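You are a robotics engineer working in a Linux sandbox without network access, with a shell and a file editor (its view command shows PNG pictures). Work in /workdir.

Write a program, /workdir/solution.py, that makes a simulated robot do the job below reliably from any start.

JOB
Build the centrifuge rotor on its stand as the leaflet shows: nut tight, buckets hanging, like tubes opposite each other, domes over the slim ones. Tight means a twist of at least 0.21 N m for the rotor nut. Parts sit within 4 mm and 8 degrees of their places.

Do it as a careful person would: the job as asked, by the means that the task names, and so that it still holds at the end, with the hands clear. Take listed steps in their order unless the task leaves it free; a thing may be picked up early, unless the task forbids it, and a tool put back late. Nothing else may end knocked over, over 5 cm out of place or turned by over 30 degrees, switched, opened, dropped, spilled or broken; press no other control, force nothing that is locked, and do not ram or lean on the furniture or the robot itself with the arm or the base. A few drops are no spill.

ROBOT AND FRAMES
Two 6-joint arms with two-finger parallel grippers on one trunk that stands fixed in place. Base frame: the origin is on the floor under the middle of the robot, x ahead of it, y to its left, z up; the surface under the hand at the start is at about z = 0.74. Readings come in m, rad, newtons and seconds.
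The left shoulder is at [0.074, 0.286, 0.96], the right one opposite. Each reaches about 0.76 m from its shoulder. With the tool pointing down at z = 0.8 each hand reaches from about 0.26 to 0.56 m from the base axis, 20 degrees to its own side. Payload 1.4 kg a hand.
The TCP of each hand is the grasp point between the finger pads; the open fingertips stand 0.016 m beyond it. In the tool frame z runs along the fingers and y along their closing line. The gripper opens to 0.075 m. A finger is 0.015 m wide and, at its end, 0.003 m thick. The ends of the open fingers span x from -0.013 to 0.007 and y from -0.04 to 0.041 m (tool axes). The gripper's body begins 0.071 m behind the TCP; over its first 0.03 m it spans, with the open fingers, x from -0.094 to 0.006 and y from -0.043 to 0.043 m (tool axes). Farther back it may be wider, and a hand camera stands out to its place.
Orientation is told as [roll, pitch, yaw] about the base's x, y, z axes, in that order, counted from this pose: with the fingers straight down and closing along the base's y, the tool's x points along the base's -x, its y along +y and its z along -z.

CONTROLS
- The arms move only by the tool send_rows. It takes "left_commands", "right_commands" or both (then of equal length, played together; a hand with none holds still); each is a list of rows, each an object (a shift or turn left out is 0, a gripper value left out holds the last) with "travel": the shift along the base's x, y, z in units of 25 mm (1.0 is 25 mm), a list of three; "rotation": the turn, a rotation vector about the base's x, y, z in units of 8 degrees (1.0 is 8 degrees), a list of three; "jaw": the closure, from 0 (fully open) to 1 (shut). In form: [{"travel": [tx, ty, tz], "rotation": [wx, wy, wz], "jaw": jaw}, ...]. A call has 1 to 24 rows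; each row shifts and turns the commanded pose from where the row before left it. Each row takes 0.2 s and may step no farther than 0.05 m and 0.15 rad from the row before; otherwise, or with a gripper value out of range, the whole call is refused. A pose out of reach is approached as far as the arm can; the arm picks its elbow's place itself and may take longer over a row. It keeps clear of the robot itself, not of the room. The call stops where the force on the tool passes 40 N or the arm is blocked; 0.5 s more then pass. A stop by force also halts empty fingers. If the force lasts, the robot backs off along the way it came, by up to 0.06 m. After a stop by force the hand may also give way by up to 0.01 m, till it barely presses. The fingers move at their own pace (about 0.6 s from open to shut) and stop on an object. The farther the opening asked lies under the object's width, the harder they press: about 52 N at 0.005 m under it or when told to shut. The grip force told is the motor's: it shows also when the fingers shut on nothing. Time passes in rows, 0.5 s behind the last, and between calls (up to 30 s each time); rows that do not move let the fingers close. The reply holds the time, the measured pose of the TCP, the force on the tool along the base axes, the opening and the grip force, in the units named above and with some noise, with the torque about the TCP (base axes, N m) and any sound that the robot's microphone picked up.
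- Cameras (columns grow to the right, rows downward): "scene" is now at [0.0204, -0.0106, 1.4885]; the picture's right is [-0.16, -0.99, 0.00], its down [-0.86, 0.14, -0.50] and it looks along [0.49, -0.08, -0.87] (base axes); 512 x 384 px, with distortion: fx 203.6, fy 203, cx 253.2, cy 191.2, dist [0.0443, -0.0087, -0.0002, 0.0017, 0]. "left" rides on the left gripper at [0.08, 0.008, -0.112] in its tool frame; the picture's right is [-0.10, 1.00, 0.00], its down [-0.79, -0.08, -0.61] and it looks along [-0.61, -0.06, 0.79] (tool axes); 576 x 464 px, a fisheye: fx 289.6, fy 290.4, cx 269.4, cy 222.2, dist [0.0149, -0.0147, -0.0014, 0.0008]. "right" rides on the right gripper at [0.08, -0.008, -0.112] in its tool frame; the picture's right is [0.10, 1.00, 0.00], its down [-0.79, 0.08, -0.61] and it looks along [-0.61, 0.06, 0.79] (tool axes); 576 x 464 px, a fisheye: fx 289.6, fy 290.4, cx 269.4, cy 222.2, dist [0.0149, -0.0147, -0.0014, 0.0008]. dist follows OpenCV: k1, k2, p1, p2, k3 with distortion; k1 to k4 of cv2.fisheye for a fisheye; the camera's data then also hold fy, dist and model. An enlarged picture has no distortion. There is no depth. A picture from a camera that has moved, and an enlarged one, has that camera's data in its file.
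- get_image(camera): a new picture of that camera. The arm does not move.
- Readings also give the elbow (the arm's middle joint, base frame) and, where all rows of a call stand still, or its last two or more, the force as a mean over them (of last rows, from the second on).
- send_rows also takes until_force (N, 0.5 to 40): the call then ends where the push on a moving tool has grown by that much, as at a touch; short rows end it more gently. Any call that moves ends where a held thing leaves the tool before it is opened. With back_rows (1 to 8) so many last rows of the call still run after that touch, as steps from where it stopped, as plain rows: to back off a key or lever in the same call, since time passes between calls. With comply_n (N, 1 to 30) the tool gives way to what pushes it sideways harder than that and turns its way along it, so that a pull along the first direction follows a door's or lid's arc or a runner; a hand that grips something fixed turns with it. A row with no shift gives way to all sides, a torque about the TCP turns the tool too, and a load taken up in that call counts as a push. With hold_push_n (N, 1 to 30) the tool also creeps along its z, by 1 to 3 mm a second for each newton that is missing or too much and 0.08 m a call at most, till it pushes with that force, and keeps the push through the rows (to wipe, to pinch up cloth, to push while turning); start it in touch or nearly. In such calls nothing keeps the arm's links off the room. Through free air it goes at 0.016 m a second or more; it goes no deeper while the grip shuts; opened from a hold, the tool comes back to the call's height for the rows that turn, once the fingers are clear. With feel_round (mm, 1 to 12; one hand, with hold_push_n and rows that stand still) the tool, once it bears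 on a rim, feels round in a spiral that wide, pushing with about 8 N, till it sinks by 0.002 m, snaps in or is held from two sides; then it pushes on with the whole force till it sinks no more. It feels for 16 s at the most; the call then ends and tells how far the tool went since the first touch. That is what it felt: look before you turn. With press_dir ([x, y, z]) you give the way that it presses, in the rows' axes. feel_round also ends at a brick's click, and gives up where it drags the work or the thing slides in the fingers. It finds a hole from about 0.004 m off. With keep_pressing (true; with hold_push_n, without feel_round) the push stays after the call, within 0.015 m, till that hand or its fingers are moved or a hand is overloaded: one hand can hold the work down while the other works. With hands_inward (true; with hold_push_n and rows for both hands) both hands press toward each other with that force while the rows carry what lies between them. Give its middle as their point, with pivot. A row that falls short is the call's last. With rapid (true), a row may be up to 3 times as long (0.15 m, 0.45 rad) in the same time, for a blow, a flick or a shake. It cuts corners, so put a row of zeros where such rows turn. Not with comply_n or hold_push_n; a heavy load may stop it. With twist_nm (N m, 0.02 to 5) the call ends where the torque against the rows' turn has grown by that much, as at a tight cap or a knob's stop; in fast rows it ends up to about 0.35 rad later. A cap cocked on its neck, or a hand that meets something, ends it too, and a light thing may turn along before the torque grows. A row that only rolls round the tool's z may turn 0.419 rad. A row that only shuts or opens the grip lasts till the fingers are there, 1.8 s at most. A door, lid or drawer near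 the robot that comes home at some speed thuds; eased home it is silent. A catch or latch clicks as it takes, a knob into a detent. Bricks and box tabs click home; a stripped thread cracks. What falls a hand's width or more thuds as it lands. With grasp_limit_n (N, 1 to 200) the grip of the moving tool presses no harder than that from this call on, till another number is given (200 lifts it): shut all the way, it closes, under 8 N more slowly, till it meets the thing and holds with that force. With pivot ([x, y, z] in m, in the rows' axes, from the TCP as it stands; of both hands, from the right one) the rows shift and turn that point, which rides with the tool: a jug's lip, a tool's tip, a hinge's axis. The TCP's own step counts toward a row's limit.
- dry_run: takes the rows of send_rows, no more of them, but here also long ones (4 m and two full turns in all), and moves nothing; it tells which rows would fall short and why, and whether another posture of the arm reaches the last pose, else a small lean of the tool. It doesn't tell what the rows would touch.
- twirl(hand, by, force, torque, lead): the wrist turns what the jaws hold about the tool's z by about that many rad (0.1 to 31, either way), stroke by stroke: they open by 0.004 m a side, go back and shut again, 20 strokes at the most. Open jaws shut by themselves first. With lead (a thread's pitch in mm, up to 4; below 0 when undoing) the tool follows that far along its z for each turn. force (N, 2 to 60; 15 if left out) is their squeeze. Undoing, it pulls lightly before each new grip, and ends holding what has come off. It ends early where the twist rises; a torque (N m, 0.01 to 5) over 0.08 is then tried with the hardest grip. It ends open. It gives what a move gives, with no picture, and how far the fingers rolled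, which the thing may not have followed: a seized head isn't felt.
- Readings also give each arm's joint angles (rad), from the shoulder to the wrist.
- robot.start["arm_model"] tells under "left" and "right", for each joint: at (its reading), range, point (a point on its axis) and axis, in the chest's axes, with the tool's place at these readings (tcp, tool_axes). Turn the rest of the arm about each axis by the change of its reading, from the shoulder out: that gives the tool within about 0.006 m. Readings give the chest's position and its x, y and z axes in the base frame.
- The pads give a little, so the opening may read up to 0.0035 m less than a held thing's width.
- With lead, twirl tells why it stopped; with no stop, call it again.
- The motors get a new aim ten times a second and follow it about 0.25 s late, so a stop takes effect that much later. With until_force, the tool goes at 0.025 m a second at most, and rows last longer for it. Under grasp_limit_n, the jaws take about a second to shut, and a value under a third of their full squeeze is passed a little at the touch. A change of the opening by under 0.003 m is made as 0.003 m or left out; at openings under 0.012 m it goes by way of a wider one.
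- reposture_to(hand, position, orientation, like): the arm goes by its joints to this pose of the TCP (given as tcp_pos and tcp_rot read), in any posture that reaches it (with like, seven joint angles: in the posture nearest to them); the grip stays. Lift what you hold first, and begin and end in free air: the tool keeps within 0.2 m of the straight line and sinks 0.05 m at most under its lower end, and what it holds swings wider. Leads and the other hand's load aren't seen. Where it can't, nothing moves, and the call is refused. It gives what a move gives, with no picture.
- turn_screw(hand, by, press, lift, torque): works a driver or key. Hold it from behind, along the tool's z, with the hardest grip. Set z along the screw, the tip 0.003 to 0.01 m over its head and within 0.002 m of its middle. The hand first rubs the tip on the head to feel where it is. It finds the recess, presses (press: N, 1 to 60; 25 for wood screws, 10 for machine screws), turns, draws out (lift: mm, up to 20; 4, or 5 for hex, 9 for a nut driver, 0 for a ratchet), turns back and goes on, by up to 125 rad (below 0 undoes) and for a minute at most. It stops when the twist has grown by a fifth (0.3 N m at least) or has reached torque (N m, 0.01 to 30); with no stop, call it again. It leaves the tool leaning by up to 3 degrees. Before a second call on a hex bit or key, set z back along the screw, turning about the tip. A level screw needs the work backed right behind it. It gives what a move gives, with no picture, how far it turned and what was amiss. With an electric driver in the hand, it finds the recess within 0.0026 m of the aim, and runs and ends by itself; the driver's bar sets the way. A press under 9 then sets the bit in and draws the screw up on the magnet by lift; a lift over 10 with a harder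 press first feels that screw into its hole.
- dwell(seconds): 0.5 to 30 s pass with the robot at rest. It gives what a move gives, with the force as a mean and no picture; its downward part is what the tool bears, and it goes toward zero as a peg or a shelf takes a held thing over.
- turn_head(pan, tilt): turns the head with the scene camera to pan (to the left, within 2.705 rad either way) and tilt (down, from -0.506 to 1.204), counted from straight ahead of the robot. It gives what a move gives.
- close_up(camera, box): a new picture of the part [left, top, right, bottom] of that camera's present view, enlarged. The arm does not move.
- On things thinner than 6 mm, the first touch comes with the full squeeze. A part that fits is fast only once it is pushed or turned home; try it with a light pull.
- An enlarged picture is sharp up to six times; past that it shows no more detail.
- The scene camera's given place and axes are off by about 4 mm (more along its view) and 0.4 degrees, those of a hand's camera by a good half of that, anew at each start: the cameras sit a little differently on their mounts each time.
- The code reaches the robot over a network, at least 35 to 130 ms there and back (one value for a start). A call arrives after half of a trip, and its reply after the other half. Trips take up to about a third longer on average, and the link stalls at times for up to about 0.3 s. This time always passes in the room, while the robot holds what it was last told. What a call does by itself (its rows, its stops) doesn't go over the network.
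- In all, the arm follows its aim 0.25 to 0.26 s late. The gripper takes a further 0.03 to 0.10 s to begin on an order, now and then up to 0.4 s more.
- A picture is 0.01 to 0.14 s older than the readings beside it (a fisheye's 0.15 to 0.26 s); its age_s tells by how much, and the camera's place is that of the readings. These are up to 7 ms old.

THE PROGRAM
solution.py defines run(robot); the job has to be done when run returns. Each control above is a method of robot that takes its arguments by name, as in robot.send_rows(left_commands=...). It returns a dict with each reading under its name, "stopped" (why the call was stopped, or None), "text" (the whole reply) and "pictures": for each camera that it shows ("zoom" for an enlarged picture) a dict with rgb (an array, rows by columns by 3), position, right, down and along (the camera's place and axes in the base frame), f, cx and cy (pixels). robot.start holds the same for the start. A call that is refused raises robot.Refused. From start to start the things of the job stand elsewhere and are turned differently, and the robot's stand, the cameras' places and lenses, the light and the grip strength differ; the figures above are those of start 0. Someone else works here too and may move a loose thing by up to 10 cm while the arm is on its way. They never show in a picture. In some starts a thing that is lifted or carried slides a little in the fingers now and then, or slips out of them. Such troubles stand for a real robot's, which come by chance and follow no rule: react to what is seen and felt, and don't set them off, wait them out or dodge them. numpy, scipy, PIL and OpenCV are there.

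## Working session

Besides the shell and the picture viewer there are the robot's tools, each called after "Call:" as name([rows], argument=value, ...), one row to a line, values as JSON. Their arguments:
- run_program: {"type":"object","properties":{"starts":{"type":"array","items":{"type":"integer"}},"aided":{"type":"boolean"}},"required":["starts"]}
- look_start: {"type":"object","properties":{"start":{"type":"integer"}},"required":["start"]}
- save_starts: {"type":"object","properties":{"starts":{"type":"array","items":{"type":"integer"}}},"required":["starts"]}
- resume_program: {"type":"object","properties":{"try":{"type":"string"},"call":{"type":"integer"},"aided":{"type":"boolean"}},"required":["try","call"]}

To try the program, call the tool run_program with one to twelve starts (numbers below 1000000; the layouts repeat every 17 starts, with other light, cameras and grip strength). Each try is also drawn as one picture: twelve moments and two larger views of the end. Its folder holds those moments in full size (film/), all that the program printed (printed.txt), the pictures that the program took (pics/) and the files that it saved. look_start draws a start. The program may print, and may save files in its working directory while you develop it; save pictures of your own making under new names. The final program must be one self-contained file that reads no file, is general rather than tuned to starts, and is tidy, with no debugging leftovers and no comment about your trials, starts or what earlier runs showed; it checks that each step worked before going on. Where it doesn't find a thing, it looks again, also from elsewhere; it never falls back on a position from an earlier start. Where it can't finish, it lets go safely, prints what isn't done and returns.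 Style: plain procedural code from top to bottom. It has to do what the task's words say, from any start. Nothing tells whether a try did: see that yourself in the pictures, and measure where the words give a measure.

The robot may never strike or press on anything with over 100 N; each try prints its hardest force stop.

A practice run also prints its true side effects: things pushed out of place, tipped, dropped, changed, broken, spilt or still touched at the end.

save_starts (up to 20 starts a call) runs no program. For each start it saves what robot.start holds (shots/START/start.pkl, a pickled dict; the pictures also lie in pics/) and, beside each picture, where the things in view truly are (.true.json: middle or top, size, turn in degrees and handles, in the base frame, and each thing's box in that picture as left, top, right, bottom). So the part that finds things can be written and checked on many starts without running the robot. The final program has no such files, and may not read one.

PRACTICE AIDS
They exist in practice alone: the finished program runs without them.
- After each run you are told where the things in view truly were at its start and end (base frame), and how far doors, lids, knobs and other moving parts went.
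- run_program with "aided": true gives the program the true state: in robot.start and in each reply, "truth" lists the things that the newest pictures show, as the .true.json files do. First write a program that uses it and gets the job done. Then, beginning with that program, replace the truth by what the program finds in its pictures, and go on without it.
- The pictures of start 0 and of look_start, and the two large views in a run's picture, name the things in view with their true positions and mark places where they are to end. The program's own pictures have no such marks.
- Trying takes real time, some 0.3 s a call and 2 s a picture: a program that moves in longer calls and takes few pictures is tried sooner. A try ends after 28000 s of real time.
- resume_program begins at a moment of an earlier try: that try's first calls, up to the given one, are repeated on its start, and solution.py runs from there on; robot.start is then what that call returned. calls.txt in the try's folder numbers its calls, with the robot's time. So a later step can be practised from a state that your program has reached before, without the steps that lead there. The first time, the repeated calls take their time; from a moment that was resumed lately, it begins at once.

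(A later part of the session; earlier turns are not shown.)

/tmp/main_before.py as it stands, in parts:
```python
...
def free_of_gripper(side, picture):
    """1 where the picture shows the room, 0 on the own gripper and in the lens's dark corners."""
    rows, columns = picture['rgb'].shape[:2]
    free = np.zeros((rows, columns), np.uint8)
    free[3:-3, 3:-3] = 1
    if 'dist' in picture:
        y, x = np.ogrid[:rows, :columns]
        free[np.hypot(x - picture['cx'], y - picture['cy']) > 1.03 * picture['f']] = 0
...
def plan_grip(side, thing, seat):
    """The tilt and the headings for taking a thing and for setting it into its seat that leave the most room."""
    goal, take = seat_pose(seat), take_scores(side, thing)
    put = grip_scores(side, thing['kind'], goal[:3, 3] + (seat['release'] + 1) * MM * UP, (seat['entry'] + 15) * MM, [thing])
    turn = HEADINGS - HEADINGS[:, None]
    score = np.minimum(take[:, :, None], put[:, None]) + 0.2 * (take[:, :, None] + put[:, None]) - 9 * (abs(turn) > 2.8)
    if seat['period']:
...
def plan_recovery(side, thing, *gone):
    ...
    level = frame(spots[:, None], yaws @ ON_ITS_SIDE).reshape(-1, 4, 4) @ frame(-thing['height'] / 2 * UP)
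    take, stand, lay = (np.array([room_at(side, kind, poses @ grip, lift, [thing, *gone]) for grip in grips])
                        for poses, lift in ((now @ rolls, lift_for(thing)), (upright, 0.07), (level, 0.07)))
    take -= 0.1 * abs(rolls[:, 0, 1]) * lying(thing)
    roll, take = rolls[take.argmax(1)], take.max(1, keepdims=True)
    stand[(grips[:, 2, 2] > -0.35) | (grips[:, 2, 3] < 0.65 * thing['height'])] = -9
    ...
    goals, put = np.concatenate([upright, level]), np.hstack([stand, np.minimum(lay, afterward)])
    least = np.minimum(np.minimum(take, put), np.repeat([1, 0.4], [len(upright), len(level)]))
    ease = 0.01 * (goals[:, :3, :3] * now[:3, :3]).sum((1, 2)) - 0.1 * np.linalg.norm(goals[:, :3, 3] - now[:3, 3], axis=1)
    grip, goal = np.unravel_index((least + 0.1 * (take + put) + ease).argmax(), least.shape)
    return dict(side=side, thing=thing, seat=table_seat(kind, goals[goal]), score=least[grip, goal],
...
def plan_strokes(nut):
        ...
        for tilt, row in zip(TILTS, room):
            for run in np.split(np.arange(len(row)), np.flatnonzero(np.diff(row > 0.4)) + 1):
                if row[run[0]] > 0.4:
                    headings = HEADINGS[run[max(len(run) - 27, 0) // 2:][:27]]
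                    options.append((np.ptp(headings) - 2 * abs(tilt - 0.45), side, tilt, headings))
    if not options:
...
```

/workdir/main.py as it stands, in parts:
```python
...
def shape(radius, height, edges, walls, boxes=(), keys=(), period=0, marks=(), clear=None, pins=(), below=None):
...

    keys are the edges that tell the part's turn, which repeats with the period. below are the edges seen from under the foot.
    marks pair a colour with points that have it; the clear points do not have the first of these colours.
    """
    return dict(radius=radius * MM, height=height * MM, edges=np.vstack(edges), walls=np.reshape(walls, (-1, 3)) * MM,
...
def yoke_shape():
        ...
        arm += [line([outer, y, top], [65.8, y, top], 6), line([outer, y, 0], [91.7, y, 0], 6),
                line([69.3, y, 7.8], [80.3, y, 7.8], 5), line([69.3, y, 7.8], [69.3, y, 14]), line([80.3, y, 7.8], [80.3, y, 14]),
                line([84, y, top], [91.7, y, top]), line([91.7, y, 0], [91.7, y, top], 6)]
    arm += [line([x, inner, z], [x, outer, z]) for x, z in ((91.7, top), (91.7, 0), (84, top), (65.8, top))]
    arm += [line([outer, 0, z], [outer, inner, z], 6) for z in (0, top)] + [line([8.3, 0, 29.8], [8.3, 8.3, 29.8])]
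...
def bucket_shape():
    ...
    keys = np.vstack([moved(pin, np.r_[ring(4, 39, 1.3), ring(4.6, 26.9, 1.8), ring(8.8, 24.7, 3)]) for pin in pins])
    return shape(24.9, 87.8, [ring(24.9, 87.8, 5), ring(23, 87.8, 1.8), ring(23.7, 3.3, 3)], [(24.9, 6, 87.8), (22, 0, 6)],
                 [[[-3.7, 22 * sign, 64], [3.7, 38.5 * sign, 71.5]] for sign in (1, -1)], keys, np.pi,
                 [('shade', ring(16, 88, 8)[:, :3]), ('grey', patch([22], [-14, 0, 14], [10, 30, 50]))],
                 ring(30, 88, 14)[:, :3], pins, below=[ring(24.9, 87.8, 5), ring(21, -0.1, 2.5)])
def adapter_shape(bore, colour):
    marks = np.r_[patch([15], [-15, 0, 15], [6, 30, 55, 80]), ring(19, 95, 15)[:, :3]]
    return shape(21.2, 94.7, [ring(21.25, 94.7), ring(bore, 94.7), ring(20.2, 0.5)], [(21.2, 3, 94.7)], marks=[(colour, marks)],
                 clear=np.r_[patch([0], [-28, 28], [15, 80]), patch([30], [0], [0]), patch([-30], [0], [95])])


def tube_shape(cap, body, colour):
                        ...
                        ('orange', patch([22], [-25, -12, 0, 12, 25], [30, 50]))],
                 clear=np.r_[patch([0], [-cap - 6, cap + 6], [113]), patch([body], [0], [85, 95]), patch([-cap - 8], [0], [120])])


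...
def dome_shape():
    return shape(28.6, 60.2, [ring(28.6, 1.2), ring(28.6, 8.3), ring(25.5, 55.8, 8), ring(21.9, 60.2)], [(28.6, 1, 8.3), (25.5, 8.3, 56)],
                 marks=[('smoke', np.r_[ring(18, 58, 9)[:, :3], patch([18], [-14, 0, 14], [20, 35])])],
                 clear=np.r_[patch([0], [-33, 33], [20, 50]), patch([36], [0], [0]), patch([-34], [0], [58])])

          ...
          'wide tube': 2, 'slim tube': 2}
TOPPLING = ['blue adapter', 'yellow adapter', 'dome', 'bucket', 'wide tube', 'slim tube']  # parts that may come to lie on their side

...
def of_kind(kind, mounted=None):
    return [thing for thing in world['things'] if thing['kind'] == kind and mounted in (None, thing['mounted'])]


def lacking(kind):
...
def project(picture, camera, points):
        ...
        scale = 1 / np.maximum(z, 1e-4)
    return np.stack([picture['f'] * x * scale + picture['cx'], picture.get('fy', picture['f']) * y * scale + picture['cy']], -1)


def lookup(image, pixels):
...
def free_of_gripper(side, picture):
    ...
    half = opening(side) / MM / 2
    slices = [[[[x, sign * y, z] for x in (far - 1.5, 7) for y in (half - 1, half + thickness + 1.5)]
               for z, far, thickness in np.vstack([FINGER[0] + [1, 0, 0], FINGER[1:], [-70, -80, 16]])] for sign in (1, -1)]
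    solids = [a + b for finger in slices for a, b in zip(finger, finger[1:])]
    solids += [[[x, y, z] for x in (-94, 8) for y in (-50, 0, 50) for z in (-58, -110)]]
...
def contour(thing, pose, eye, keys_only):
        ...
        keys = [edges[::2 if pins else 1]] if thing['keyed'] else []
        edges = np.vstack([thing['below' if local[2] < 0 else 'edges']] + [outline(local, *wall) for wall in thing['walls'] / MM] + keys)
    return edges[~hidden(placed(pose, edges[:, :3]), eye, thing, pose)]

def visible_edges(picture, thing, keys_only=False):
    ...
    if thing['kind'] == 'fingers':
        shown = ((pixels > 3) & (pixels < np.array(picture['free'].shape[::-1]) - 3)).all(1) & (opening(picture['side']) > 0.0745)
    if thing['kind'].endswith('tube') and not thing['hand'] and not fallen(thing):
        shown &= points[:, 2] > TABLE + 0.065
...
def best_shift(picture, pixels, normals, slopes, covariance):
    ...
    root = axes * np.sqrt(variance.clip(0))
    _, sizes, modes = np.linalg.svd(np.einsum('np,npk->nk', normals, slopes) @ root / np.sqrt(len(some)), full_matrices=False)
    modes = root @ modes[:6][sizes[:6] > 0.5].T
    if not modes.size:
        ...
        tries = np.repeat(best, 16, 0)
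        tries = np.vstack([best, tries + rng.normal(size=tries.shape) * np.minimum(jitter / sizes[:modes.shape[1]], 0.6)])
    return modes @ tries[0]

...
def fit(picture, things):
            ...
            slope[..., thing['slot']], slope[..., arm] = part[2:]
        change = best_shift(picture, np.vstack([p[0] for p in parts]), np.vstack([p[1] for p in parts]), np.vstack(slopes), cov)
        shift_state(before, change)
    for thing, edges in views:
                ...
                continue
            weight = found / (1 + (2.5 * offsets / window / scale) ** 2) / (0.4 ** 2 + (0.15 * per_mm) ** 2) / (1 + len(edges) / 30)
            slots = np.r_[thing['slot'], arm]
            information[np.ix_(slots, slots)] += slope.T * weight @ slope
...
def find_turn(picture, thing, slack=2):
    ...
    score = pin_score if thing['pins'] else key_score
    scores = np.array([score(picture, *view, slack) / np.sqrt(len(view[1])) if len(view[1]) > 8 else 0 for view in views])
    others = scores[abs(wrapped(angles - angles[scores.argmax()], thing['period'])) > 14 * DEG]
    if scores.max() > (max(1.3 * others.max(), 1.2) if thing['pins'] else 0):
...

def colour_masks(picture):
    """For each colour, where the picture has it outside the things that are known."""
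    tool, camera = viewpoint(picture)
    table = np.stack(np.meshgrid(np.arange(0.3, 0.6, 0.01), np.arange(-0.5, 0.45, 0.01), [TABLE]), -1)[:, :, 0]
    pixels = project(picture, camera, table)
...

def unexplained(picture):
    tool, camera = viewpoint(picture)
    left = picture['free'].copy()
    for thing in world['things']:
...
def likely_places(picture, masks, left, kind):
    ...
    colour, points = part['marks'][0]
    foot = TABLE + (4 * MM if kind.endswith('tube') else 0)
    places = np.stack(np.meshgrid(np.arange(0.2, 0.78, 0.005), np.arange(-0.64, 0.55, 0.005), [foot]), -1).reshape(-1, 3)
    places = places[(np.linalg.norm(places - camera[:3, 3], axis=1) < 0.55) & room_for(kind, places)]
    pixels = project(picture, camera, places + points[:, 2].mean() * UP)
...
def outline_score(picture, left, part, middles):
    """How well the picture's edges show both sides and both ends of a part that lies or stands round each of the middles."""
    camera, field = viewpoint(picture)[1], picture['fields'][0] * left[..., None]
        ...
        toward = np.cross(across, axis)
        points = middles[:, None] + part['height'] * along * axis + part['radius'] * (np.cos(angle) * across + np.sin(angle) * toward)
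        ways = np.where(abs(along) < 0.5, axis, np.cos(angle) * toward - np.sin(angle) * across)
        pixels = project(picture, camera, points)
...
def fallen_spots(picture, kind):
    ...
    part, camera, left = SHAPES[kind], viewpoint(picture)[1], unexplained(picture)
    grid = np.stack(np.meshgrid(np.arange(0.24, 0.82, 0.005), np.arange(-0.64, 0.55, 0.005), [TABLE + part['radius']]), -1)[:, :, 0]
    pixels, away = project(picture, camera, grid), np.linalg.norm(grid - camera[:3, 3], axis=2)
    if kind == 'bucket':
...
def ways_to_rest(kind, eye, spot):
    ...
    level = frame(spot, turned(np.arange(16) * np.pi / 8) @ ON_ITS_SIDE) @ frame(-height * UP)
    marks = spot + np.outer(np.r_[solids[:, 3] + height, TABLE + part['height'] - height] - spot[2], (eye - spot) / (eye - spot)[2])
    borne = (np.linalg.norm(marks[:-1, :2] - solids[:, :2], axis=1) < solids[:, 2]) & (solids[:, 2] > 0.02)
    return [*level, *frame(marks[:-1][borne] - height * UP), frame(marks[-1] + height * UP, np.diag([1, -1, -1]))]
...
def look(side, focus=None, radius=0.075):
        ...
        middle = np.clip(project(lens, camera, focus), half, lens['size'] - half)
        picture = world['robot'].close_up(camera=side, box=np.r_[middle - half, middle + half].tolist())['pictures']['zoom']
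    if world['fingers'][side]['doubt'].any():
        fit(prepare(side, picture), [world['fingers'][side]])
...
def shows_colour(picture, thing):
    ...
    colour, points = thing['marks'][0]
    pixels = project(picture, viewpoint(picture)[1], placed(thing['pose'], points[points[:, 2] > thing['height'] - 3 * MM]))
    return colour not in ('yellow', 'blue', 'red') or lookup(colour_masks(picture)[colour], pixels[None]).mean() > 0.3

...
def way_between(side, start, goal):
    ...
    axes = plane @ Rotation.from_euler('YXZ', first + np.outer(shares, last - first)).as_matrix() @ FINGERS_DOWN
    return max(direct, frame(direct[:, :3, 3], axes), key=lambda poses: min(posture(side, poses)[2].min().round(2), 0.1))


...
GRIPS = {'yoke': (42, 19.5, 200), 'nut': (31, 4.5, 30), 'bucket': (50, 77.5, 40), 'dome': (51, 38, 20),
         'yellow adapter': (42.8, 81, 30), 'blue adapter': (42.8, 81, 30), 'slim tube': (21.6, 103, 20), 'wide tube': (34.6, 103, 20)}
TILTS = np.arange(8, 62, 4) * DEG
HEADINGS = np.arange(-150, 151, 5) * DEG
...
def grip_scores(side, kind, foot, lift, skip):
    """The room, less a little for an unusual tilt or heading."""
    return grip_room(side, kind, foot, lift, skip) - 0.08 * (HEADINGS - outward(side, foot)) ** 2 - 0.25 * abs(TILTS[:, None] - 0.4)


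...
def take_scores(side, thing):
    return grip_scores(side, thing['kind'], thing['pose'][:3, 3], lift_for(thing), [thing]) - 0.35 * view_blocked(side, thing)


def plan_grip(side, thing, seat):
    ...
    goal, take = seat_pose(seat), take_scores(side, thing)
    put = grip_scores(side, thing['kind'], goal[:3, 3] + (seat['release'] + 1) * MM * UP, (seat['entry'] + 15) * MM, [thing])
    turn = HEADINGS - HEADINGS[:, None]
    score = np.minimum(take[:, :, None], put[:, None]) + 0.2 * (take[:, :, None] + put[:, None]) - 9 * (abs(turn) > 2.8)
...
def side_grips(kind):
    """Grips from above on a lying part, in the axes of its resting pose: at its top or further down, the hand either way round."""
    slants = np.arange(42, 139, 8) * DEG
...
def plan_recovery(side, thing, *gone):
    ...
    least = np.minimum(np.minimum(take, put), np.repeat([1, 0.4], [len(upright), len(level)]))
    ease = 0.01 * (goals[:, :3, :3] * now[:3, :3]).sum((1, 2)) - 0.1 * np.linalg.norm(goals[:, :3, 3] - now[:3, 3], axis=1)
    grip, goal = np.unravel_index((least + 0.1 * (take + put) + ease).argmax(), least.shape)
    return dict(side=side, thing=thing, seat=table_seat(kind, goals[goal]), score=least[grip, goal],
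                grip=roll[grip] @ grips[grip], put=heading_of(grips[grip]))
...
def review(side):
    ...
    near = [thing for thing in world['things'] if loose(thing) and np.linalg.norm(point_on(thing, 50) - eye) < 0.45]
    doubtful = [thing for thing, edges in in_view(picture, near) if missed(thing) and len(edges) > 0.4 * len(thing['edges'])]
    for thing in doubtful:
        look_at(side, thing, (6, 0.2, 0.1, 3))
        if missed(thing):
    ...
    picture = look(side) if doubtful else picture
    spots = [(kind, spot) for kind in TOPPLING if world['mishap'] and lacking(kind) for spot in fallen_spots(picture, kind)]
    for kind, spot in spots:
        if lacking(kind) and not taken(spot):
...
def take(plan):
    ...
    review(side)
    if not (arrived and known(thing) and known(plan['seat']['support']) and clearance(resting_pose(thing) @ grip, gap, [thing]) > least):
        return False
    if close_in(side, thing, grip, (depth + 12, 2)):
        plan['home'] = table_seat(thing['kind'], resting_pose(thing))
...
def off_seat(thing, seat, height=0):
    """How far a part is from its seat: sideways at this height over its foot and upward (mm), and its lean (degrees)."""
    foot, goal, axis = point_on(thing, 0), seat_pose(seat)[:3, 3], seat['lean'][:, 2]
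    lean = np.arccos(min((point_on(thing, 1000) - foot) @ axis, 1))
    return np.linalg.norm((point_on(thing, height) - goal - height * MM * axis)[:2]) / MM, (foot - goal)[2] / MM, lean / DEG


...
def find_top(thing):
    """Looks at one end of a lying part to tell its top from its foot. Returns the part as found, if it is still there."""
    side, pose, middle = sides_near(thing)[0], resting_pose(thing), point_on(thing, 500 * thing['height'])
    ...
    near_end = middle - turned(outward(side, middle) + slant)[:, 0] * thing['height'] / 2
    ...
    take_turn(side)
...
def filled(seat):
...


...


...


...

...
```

```bash
cd /workdir && cat > /tmp/wrap1.py <<'EOF'
exec(open('/tmp/sub.py').read().split('# ---- base')[0])
B='b_shapes.py'; C='c_vision.py'; D='d_motion.py'; E='e_plan.py'; F='f_steps.py'; Z='z_run.py'
sub(B,"""    keys are the edges that tell the part's turn, which repeats with the period. below are the edges seen from under the foot.
""","""    keys are the edges that tell the part's turn, which repeats with the period.
    below are the edges that are seen from under the foot.
""")
sub(B,"""line([69.3, y, 7.8], [80.3, y, 7.8], 5), line([69.3, y, 7.8], [69.3, y, 14]), line([80.3, y, 7.8], [80.3, y, 14]),
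""","""line([69.3, y, 7.8], [80.3, y, 7.8], 5),
                line([69.3, y, 7.8], [69.3, y, 14]), line([80.3, y, 7.8], [80.3, y, 14]),
""")
sub(B,"""ring(23.7, 3.3, 3)], [(24.9, 6, 87.8), (22, 0, 6)],
""","""ring(23.7, 3.3, 3)],
                 [(24.9, 6, 87.8), (22, 0, 6)],
""")
sub(B,"""[(21.2, 3, 94.7)], marks=[(colour, marks)],
""","""[(21.2, 3, 94.7)],
                 marks=[(colour, marks)],
""")
sub(B,"""patch([body], [0], [85, 95]), patch([-cap - 8], [0], [120])])""","""patch([body], [0], [85, 95]),
                             patch([-cap - 8], [0], [120])])""")
sub(B,"""ring(21.9, 60.2)], [(28.6, 1, 8.3), (25.5, 8.3, 56)],
""","""ring(21.9, 60.2)],
                 [(28.6, 1, 8.3), (25.5, 8.3, 56)],
""")
sub(B,"""  # parts that may come to lie on their side""","""  # these may come to lie down""")
sub(C,"""    return np.stack([picture['f'] * x * scale + picture['cx'], picture.get('fy', picture['f']) * y * scale + picture['cy']], -1)
""","""    return np.stack([picture['f'] * x * scale + picture['cx'],
                     picture.get('fy', picture['f']) * y * scale + picture['cy']], -1)
""")
sub(C,"""    slices = [[[[x, sign * y, z] for x in (far - 1.5, 7) for y in (half - 1, half + thickness + 1.5)]
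               for z, far, thickness in np.vstack([FINGER[0] + [1, 0, 0], FINGER[1:], [-70, -80, 16]])] for sign in (1, -1)]
""","""    profile = np.vstack([FINGER[0] + [1, 0, 0], FINGER[1:], [-70, -80, 16]])
    slices = [[[[x, sign * y, z] for x in (far - 1.5, 7) for y in (half - 1, half + thickness + 1.5)]
               for z, far, thickness in profile] for sign in (1, -1)]
""")
sub(C,"""        edges = np.vstack([thing['below' if local[2] < 0 else 'edges']] + [outline(local, *wall) for wall in thing['walls'] / MM] + keys)
""","""        walls = [outline(local, *wall) for wall in thing['walls'] / MM]
        edges = np.vstack([thing['below' if local[2] < 0 else 'edges']] + walls + keys)
""")
sub(C,"""        shown = ((pixels > 3) & (pixels < np.array(picture['free'].shape[::-1]) - 3)).all(1) & (opening(picture['side']) > 0.0745)
""","""        size = np.array(picture['free'].shape[::-1])
        shown = ((pixels > 3) & (pixels < size - 3)).all(1) & (opening(picture['side']) > 0.0745)
""")
sub(C,"""    _, sizes, modes = np.linalg.svd(np.einsum('np,npk->nk', normals, slopes) @ root / np.sqrt(len(some)), full_matrices=False)
""","""    effect = np.einsum('np,npk->nk', normals, slopes) @ root / np.sqrt(len(some))
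    _, sizes, modes = np.linalg.svd(effect, full_matrices=False)
""")
sub(C,"""        tries = np.vstack([best, tries + rng.normal(size=tries.shape) * np.minimum(jitter / sizes[:modes.shape[1]], 0.6)])
""","""        scatter = np.minimum(jitter / sizes[:modes.shape[1]], 0.6)
        tries = np.vstack([best, tries + rng.normal(size=tries.shape) * scatter])
""")
sub(C,"""        change = best_shift(picture, np.vstack([p[0] for p in parts]), np.vstack([p[1] for p in parts]), np.vstack(slopes), cov)
""","""        pixels, normals = (np.vstack([part[k] for part in parts]) for k in (0, 1))
        change = best_shift(picture, pixels, normals, np.vstack(slopes), cov)
""")
sub(C,"""            weight = found / (1 + (2.5 * offsets / window / scale) ** 2) / (0.4 ** 2 + (0.15 * per_mm) ** 2) / (1 + len(edges) / 30)
""","""            variance = (0.4 ** 2 + (0.15 * per_mm) ** 2) * (1 + len(edges) / 30)
            weight = found / (1 + (2.5 * offsets / window / scale) ** 2) / variance
""")
sub(C,"""    scores = np.array([score(picture, *view, slack) / np.sqrt(len(view[1])) if len(view[1]) > 8 else 0 for view in views])
""","""    scores = np.array([score(picture, trial, edges, slack) / np.sqrt(len(edges)) if len(edges) > 8 else 0
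                       for trial, edges in views])
""")
sub(C,"""def colour_masks(picture):""","""def table_grid(near, far, height):
    \"\"\"Points every 5 mm across the table between two values of x, at a height over it.\"\"\"
    x, y = np.meshgrid(np.arange(near, far, 0.005), np.arange(-0.64, 0.55, 0.005))
    return np.stack([x, y, np.full_like(x, TABLE + height)], -1)


def colour_masks(picture):""")
sub(C,"""    foot = TABLE + (4 * MM if kind.endswith('tube') else 0)
    places = np.stack(np.meshgrid(np.arange(0.2, 0.78, 0.005), np.arange(-0.64, 0.55, 0.005), [foot]), -1).reshape(-1, 3)
""","""    places = table_grid(0.2, 0.78, 4 * MM if kind.endswith('tube') else 0).reshape(-1, 3)
""")
sub(C,'''"""How well the picture's edges show both sides and both ends of a part that lies or stands round each of the middles."""''','''"""How well the picture's edges show both sides and both ends of a part that lies or stands at each middle."""''')
sub(C,"""        points = middles[:, None] + part['height'] * along * axis + part['radius'] * (np.cos(angle) * across + np.sin(angle) * toward)
""","""        rim = part['radius'] * (np.cos(angle) * across + np.sin(angle) * toward)
        points = middles[:, None] + part['height'] * along * axis + rim
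""")
sub(C,"""    grid = np.stack(np.meshgrid(np.arange(0.24, 0.82, 0.005), np.arange(-0.64, 0.55, 0.005), [TABLE + part['radius']]), -1)[:, :, 0]
""","""    grid = table_grid(0.24, 0.82, part['radius'])
""")
sub(C,"""    marks = spot + np.outer(np.r_[solids[:, 3] + height, TABLE + part['height'] - height] - spot[2], (eye - spot) / (eye - spot)[2])
""","""    levels = np.r_[solids[:, 3] + height, TABLE + part['height'] - height]
    marks = spot + np.outer(levels - spot[2], (eye - spot) / (eye - spot)[2])
""")
sub(C,"""        picture = world['robot'].close_up(camera=side, box=np.r_[middle - half, middle + half].tolist())['pictures']['zoom']
""","""        box = np.r_[middle - half, middle + half].tolist()
        picture = world['robot'].close_up(camera=side, box=box)['pictures']['zoom']
""")
sub(C,"""    pixels = project(picture, viewpoint(picture)[1], placed(thing['pose'], points[points[:, 2] > thing['height'] - 3 * MM]))
""","""    top = points[points[:, 2] > thing['height'] - 3 * MM]
    pixels = project(picture, viewpoint(picture)[1], placed(thing['pose'], top))
""")
sub(D,"""    return max(direct, frame(direct[:, :3, 3], axes), key=lambda poses: min(posture(side, poses)[2].min().round(2), 0.1))
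""","""    by_joints = frame(direct[:, :3, 3], axes)
    return max(direct, by_joints, key=lambda poses: min(posture(side, poses)[2].min().round(2), 0.1))
""")
sub(E,"""'blue adapter': (42.8, 81, 30), 'slim tube'""","""'blue adapter': (42.8, 81, 30),
         'slim tube'""")
sub(E,"""    return grip_room(side, kind, foot, lift, skip) - 0.08 * (HEADINGS - outward(side, foot)) ** 2 - 0.25 * abs(TILTS[:, None] - 0.4)
""","""    unusual = 0.08 * (HEADINGS - outward(side, foot)) ** 2 + 0.25 * abs(TILTS[:, None] - 0.4)
    return grip_room(side, kind, foot, lift, skip) - unusual
""")
sub(E,"""    return grip_scores(side, thing['kind'], thing['pose'][:3, 3], lift_for(thing), [thing]) - 0.35 * view_blocked(side, thing)
""","""    scores = grip_scores(side, thing['kind'], thing['pose'][:3, 3], lift_for(thing), [thing])
    return scores - 0.35 * view_blocked(side, thing)
""")
sub(E,"""    put = grip_scores(side, thing['kind'], goal[:3, 3] + (seat['release'] + 1) * MM * UP, (seat['entry'] + 15) * MM, [thing])
""","""    foot = goal[:3, 3] + (seat['release'] + 1) * MM * UP
    put = grip_scores(side, thing['kind'], foot, (seat['entry'] + 15) * MM, [thing])
""")
sub(E,'''"""Grips from above on a lying part, in the axes of its resting pose: at its top or further down, the hand either way round."""''','''"""Grips from above on a lying part, in its own axes: at its top or further down, the hand either way round."""''')
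sub(E,"""    ease = 0.01 * (goals[:, :3, :3] * now[:3, :3]).sum((1, 2)) - 0.1 * np.linalg.norm(goals[:, :3, 3] - now[:3, 3], axis=1)
""","""    ease = 0.01 * (goals[:, :3, :3] * now[:3, :3]).sum((1, 2))
    ease -= 0.1 * np.linalg.norm(goals[:, :3, 3] - now[:3, 3], axis=1)
""")
sub(F,"""    doubtful = [thing for thing, edges in in_view(picture, near) if missed(thing) and len(edges) > 0.4 * len(thing['edges'])]
""","""    doubtful = [thing for thing, edges in in_view(picture, near)
                if missed(thing) and len(edges) > 0.4 * len(thing['edges'])]
""")
sub(F,"""    spots = [(kind, spot) for kind in TOPPLING if world['mishap'] and lacking(kind) for spot in fallen_spots(picture, kind)]
""","""    lost = [kind for kind in TOPPLING if world['mishap'] and lacking(kind)]
    spots = [(kind, spot) for kind in lost for spot in fallen_spots(picture, kind)]
""")
sub(F,"""    if not (arrived and known(thing) and known(plan['seat']['support']) and clearance(resting_pose(thing) @ grip, gap, [thing]) > least):
        return False
""","""    if not (arrived and known(thing) and known(plan['seat']['support'])):
        return False
    if clearance(resting_pose(thing) @ grip, gap, [thing]) <= least:
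        return False
""")
sub(F,'''"""How far a part is from its seat: sideways at this height over its foot and upward (mm), and its lean (degrees)."""''','''"""How far a part is from its seat: sideways at this height over its foot, upward (mm), and its lean (degrees)."""''')
sub(F,"""    return np.linalg.norm((point_on(thing, height) - goal - height * MM * axis)[:2]) / MM, (foot - goal)[2] / MM, lean / DEG
""","""    sideways = np.linalg.norm((point_on(thing, height) - goal - height * MM * axis)[:2])
    return sideways / MM, (foot - goal)[2] / MM, lean / DEG
""")
sub(F,'''"""Looks at one end of a lying part to tell its top from its foot. Returns the part as found, if it is still there."""''','''"""Looks at one end of a lying part to tell its top from its foot. Returns the part as found, if it is there."""''')
sub(F,"""    views = [frame(near_end + 0.08 * UP, tool_axes(tilt, outward(side, middle) + share * slant)) for tilt in (0.4, 0.7, 1) for share in (0.7, 0.3)]
""","""    views = [frame(near_end + 0.08 * UP, tool_axes(tilt, outward(side, middle) + share * slant))
             for tilt in (0.4, 0.7, 1) for share in (0.7, 0.3)]
""")
sub(F,"""    return any(np.linalg.norm(thing['pose'][:3, 3] - seat_pose(seat)[:3, 3]) < 0.03 for thing in of_kind(seat['kind'], True))
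""","""    foot = seat_pose(seat)[:3, 3]
    return any(np.linalg.norm(thing['pose'][:3, 3] - foot) < 0.03 for thing in of_kind(seat['kind'], True))
""")
sub(F,"""    return [thing for thing in world['things'] if loose(thing) and not fallen(thing) and thing['kind'].endswith(('adapter', 'dome', 'bucket'))]
""","""    return [thing for thing in world['things']
            if loose(thing) and not fallen(thing) and thing['kind'].endswith(('adapter', 'dome', 'bucket'))]
""")
sub(F,"""                stopped = follow(side, about_stud(side, headings[0] - headings[1:]), rest=0, twist_nm=0.25 if stopped else 0.14)
""","""                stroke = about_stud(side, headings[0] - headings[1:])
                stopped = follow(side, stroke, rest=0, twist_nm=0.25 if stopped else 0.14)
""")
sub(Z,"""mishap=False, carrying=None, reading={}, bias={side: np.zeros(3) for side in SIGN},
                 errors""","""mishap=False, carrying=None, reading={},
                 bias={side: np.zeros(3) for side in SIGN},
                 errors""")
sub(Z,"""    world['lens'] = {side: dict(start['pictures'][side], rgb=None, size=np.array(start['pictures'][side]['rgb'].shape[1::-1])) for side in SIGN}
""","""    pictures = start['pictures']
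    world['lens'] = {side: dict(pictures[side], rgb=None, size=np.array(pictures[side]['rgb'].shape[1::-1]))
                     for side in SIGN}
""")
sub(Z,"camera_pose(start['pictures'][side])","camera_pose(pictures[side])")
sub(Z,"""    fill([make_seat(kind, adapter, 95, [0, 0, -88.9], entry=89)
          for kind, holder in (('wide tube', 'blue adapter'), ('slim tube', 'yellow adapter')) for adapter in of_kind(holder)], ['right', 'left'])
""","""    holders = {'wide tube': 'blue adapter', 'slim tube': 'yellow adapter'}
    fill([make_seat(kind, adapter, 95, [0, 0, -88.9], entry=89)
          for kind in holders for adapter in of_kind(holders[kind])], ['right', 'left'])
""")
sub(Z,"""STEPS = [(survey, 'finding the parts'), (mount_yoke, 'the yoke'), (fasten_nut, 'the nut'), (hang_buckets, 'the buckets'),
         (insert_adapters, 'the adapters'), (insert_tubes, 'the tubes'), (put_on_domes, 'the domes'), (check_rotor, 'the last check')]
""","""STEPS = [(survey, 'finding the parts'), (mount_yoke, 'the yoke'), (fasten_nut, 'the nut'),
         (hang_buckets, 'the buckets'), (insert_adapters, 'the adapters'), (insert_tubes, 'the tubes'),
         (put_on_domes, 'the domes'), (check_rotor, 'the last check')]
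""")
sub(C,"""    \"\"\"For each colour, where the picture has it outside the things that are known.\"\"\"
    tool, camera = viewpoint(picture)
""","""    \"\"\"For each colour, where the picture has it.\"\"\"
    camera = viewpoint(picture)[1]
""")
sub(C,"""def unexplained(picture):
""","""def unexplained(picture):
    \"\"\"1 where the picture shows neither the own gripper nor a known thing.\"\"\"
""")
EOF
python /tmp/wrap1.py && python tools/build.py && awk 'length>120 {print FILENAME":"FNR":"$0}' src/*.py; python - <<'EOF'
import ast,re
s=open('/workdir/main.py').read(); t=ast.parse(s)
names=[n.name for n in t.body if isinstance(n,(ast.FunctionDef,ast.ClassDef))]+[x.id for n in t.body if isinstance(n,ast.Assign) for x in n.targets if isinstance(x,ast.Name)]
used=[n.id for n in ast.walk(t) if isinstance(n,ast.Name) and isinstance(n.ctx,ast.Load)]
print('unused',[n for n in names if n not in used])
import builtins
for f in t.body:
    if isinstance(f,ast.FunctionDef):
        st={n.id for n in ast.walk(f) if isinstance(n,ast.Name) and isinstance(n.ctx,ast.Store)}|{a.arg for n in ast.walk(f) if isinstance(n,ast.arguments) for a in n.args+n.kwonlyargs+[x for x in (n.vararg,n.kwarg) if x]}|{n.name for n in ast.walk(f) if isinstance(n,(ast.FunctionDef,ast.ExceptHandler)) and n is not f}
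        ld={n.id for n in ast.walk(f) if isinstance(n,ast.Name) and isinstance(n.ctx,ast.Load)}
        u=st-ld-{'_'}
        if u: print(f.name,'unused local',u)
        u=ld-st-set(names)-set(dir(builtins))-{'np','cv2','time','Rotation','block_diag'}
        if u: print(f.name,'UNDEFINED',u)
        u=(st&set(names))
        if u: print(f.name,'shadows',u)
EOF
```

```text
unused []
free_of_gripper shadows {'columns'}
plan_grip shadows {'take'}
plan_recovery shadows {'take'}
plan_strokes shadows {'run'}
```

```bash
cd /workdir && cat > /tmp/wrap2.py <<'EOF'
exec(open('/tmp/sub.py').read().split('# ---- base')[0])
B='b_shapes.py'; C='c_vision.py'; D='d_motion.py'; E='e_plan.py'; F='f_steps.py'; Z='z_run.py'
sub(C,"""    rows, columns = picture['rgb'].shape[:2]
    free = np.zeros((rows, columns), np.uint8)
""","""    height, width = picture['rgb'].shape[:2]
    free = np.zeros((height, width), np.uint8)
""")
sub(C,"np.ogrid[:rows, :columns]","np.ogrid[:height, :width]")
sub(E,"goal, take = seat_pose(seat), take_scores(side, thing)","goal, pick = seat_pose(seat), take_scores(side, thing)")
sub(E,"np.minimum(take[:, :, None], put[:, None]) + 0.2 * (take[:, :, None] + put[:, None])","np.minimum(pick[:, :, None], put[:, None]) + 0.2 * (pick[:, :, None] + put[:, None])")
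sub(E,"    take, stand, lay = (","    pick, stand, lay = (")
sub(E,"    take -= 0.1 * abs","    pick -= 0.1 * abs")
sub(E,"roll, take = rolls[take.argmax(1)], take.max(1, keepdims=True)","roll, pick = rolls[pick.argmax(1)], pick.max(1, keepdims=True)")
sub(E,"np.minimum(np.minimum(take, put)","np.minimum(np.minimum(pick, put)")
sub(E,"0.1 * (take + put)","0.1 * (pick + put)")
sub(F,"""            for run in np.split(np.arange(len(row)), np.flatnonzero(np.diff(row > 0.4)) + 1):
                if row[run[0]] > 0.4:
                    headings = HEADINGS[run[max(len(run) - 27, 0) // 2:][:27]]
""","""            for span in np.split(np.arange(len(row)), np.flatnonzero(np.diff(row > 0.4)) + 1):
                if row[span[0]] > 0.4:
                    headings = HEADINGS[span[max(len(span) - 27, 0) // 2:][:27]]
""")
EOF
python /tmp/wrap2.py && python tools/build.py && grep -n "take\b" src/e_plan.py; ls runs | tail -20; ls runs/027_start104/lk | sort -n | head -20 | tr '\n' ' '; ls runs/027_start104/ck | sort -n | tr '\n' ' '
cat > /tmp/eq.py <<'EOF'
import sys,pickle,importlib.util,numpy as np,glob
def load(p,n):
    s=importlib.util.spec_from_file_location(n,p); m=importlib.util.module_from_spec(s); s.loader.exec_module(m); return m
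out=[]
for p in ('/tmp/main_before.py','/workdir/main.py'):
    M=load(p,'m'); res=[]
    fs=sorted(glob.glob('/workdir/runs/027_start104/lk/*.pkl'),key=lambda f:int(f.split('/')[-1][:-4]))
    for f in fs[:3]+fs[20::25]:
        st,side,pic,truth=pickle.load(open(f,'rb')); M.world.update(pickle.loads(st)); M.world.setdefault('failed grips',[]); M.world.setdefault('seats',[])
        for t in M.world['things']: t.update(M.SHAPES[t['kind']])
        pic=M.prepare(side,pic); M.fit(pic,M.world['things']); M.discover(pic)
        res+= [t['pose'].ravel() for t in M.world['things']]+[np.ravel(M.fallen_spots(pic,k)) for k in ('bucket','dome')]
        for t in M.world['things']:
            if M.loose(t) and t['kind']=='dome':
                pl=M.plan_grip('right',t,M.table_seat('dome',t['pose'])); res.append(np.r_[pl['score'],pl['grip'].ravel()]); res.append(np.ravel(M.ways_to_rest('dome',np.array([.3,0,1.1]),M.point_on(t,30)))); break
    out.append(np.concatenate(res))
print(len(out[0]),len(out[1]),abs(out[0]-out[1]).max())
EOF
python /tmp/eq.py
```

```text
027_start106
027_start107
027_start108
027_start109
027_start110
027_start111
028_start0
028_start1
028_start10
028_start11
028_start2
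028_start3
028_start4
028_start5
028_start6
028_start7
028_start8
028_start9
029_start10
030_start0
3.pkl 4.pkl 6.pkl 8.pkl 11.pkl 12.pkl 13.pkl 14.pkl 16.pkl 18.pkl 19.pkl 21.pkl 23.pkl 25.pkl 35.pkl 38.pkl 40.pkl 47.pkl 50.pkl 53.pkl 0.pkl 19.pkl 29.pkl 50.pkl 59.pkl 224.pkl 234.pkl 256.pkl 264.pkl 291.pkl 303.pkl 324.pkl 337.pkl 356.pkl 370.pkl 387.pkl 396.pkl 420.pkl 428.pkl 445.pkl 453.pkl 477.pkl 490.pkl 511.pkl 524.pkl 551.pkl 559.pkl 581.pkl 589.pkl 613.pkl 620.pkl 681.pkl 693.pkl 712.pkl 5414 5414 4.620193116977589e-13
```

```bash
cd /workdir && cp -r src src_031 && cat > tools/wrap_drop.py <<'EOF'
import sys; sys.path.insert(0,'/workdir/tools')
from hook import *
import resource,traceback
WEIGHT=np.array([.6,.8]+[1]*4+[1]*4+[1]*4+[1]*2)
def run(robot):
    install(robot)
    rng=np.random.default_rng(int(abs(robot.start['left_tcp_pos'][0])*1e4)+7)
    chosen=set(rng.choice(16,2,replace=False,p=WEIGHT/WEIGHT.sum()).tolist()); log('chosen %s'%chosen)
    travel,command=M.travel,M.command; S=dict(arm=False,done=[])
    def my_travel(side,goal,gap=.075):
        h=M.held_by(side); p=M.world['carrying']
        if h and any(p['seat'] is s for s in M.world['seats']) and not any(p['seat'] is s for s in S['done']):
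            S['arm']=len(S['done']) in chosen; S['done'].append(p['seat'])
        r=travel(side,goal,gap); S['arm']=False; return r
    def my_command(side,steps,jaw=None,**o):
        if D['n']>1150: raise RuntimeError('call limit')
        if S['arm'] and np.linalg.norm(np.sum(steps,0)[:2])>.03:
            S['arm']=False; k=int(rng.integers(0,min(24,max(1,int((len(steps)-3)*.9))))); h=M.held_by(side)
            rows=[dict(travel=(s[:3]/.025).tolist(),rotation=(s[3:]/(8*M.DEG)).tolist()) for s in steps][:24]
            rows[k]['jaw']=M.jaw_for(M.gap_for(h['kind'])); rows=rows[:k+3]; log('== DROP %s row %d of %d'%(h['kind'],k,len(steps)))
            M.note(M.world['robot'].send_rows(**{side+'_commands':rows})); return M.world['reply']['stopped'] or 'dropped'
        return command(side,steps,jaw,**o)
    M.travel,M.command=my_travel,my_command
    M.screw_down=lambda nut:None
    try:
        for step,_ in M.STEPS:
            checkpoint(); log('#### '+step.__name__); step()
        print('DONE')
    except Exception as e:
        log(traceback.format_exc()); print('FAIL',step.__name__,repr(e))
    M.command=command
    checkpoint(); M.clear_hands(); compare(); log('rss %d cpu %.0f'%(resource.getrusage(0).ru_maxrss/1024,time.process_time()))
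EOF
cp tools/wrap_drop.py solution.py; df -h /workdir | tail -1; du -sh runs
```

```text
/dev/vda        252G   36G   46G  44% /
34G	runs
```

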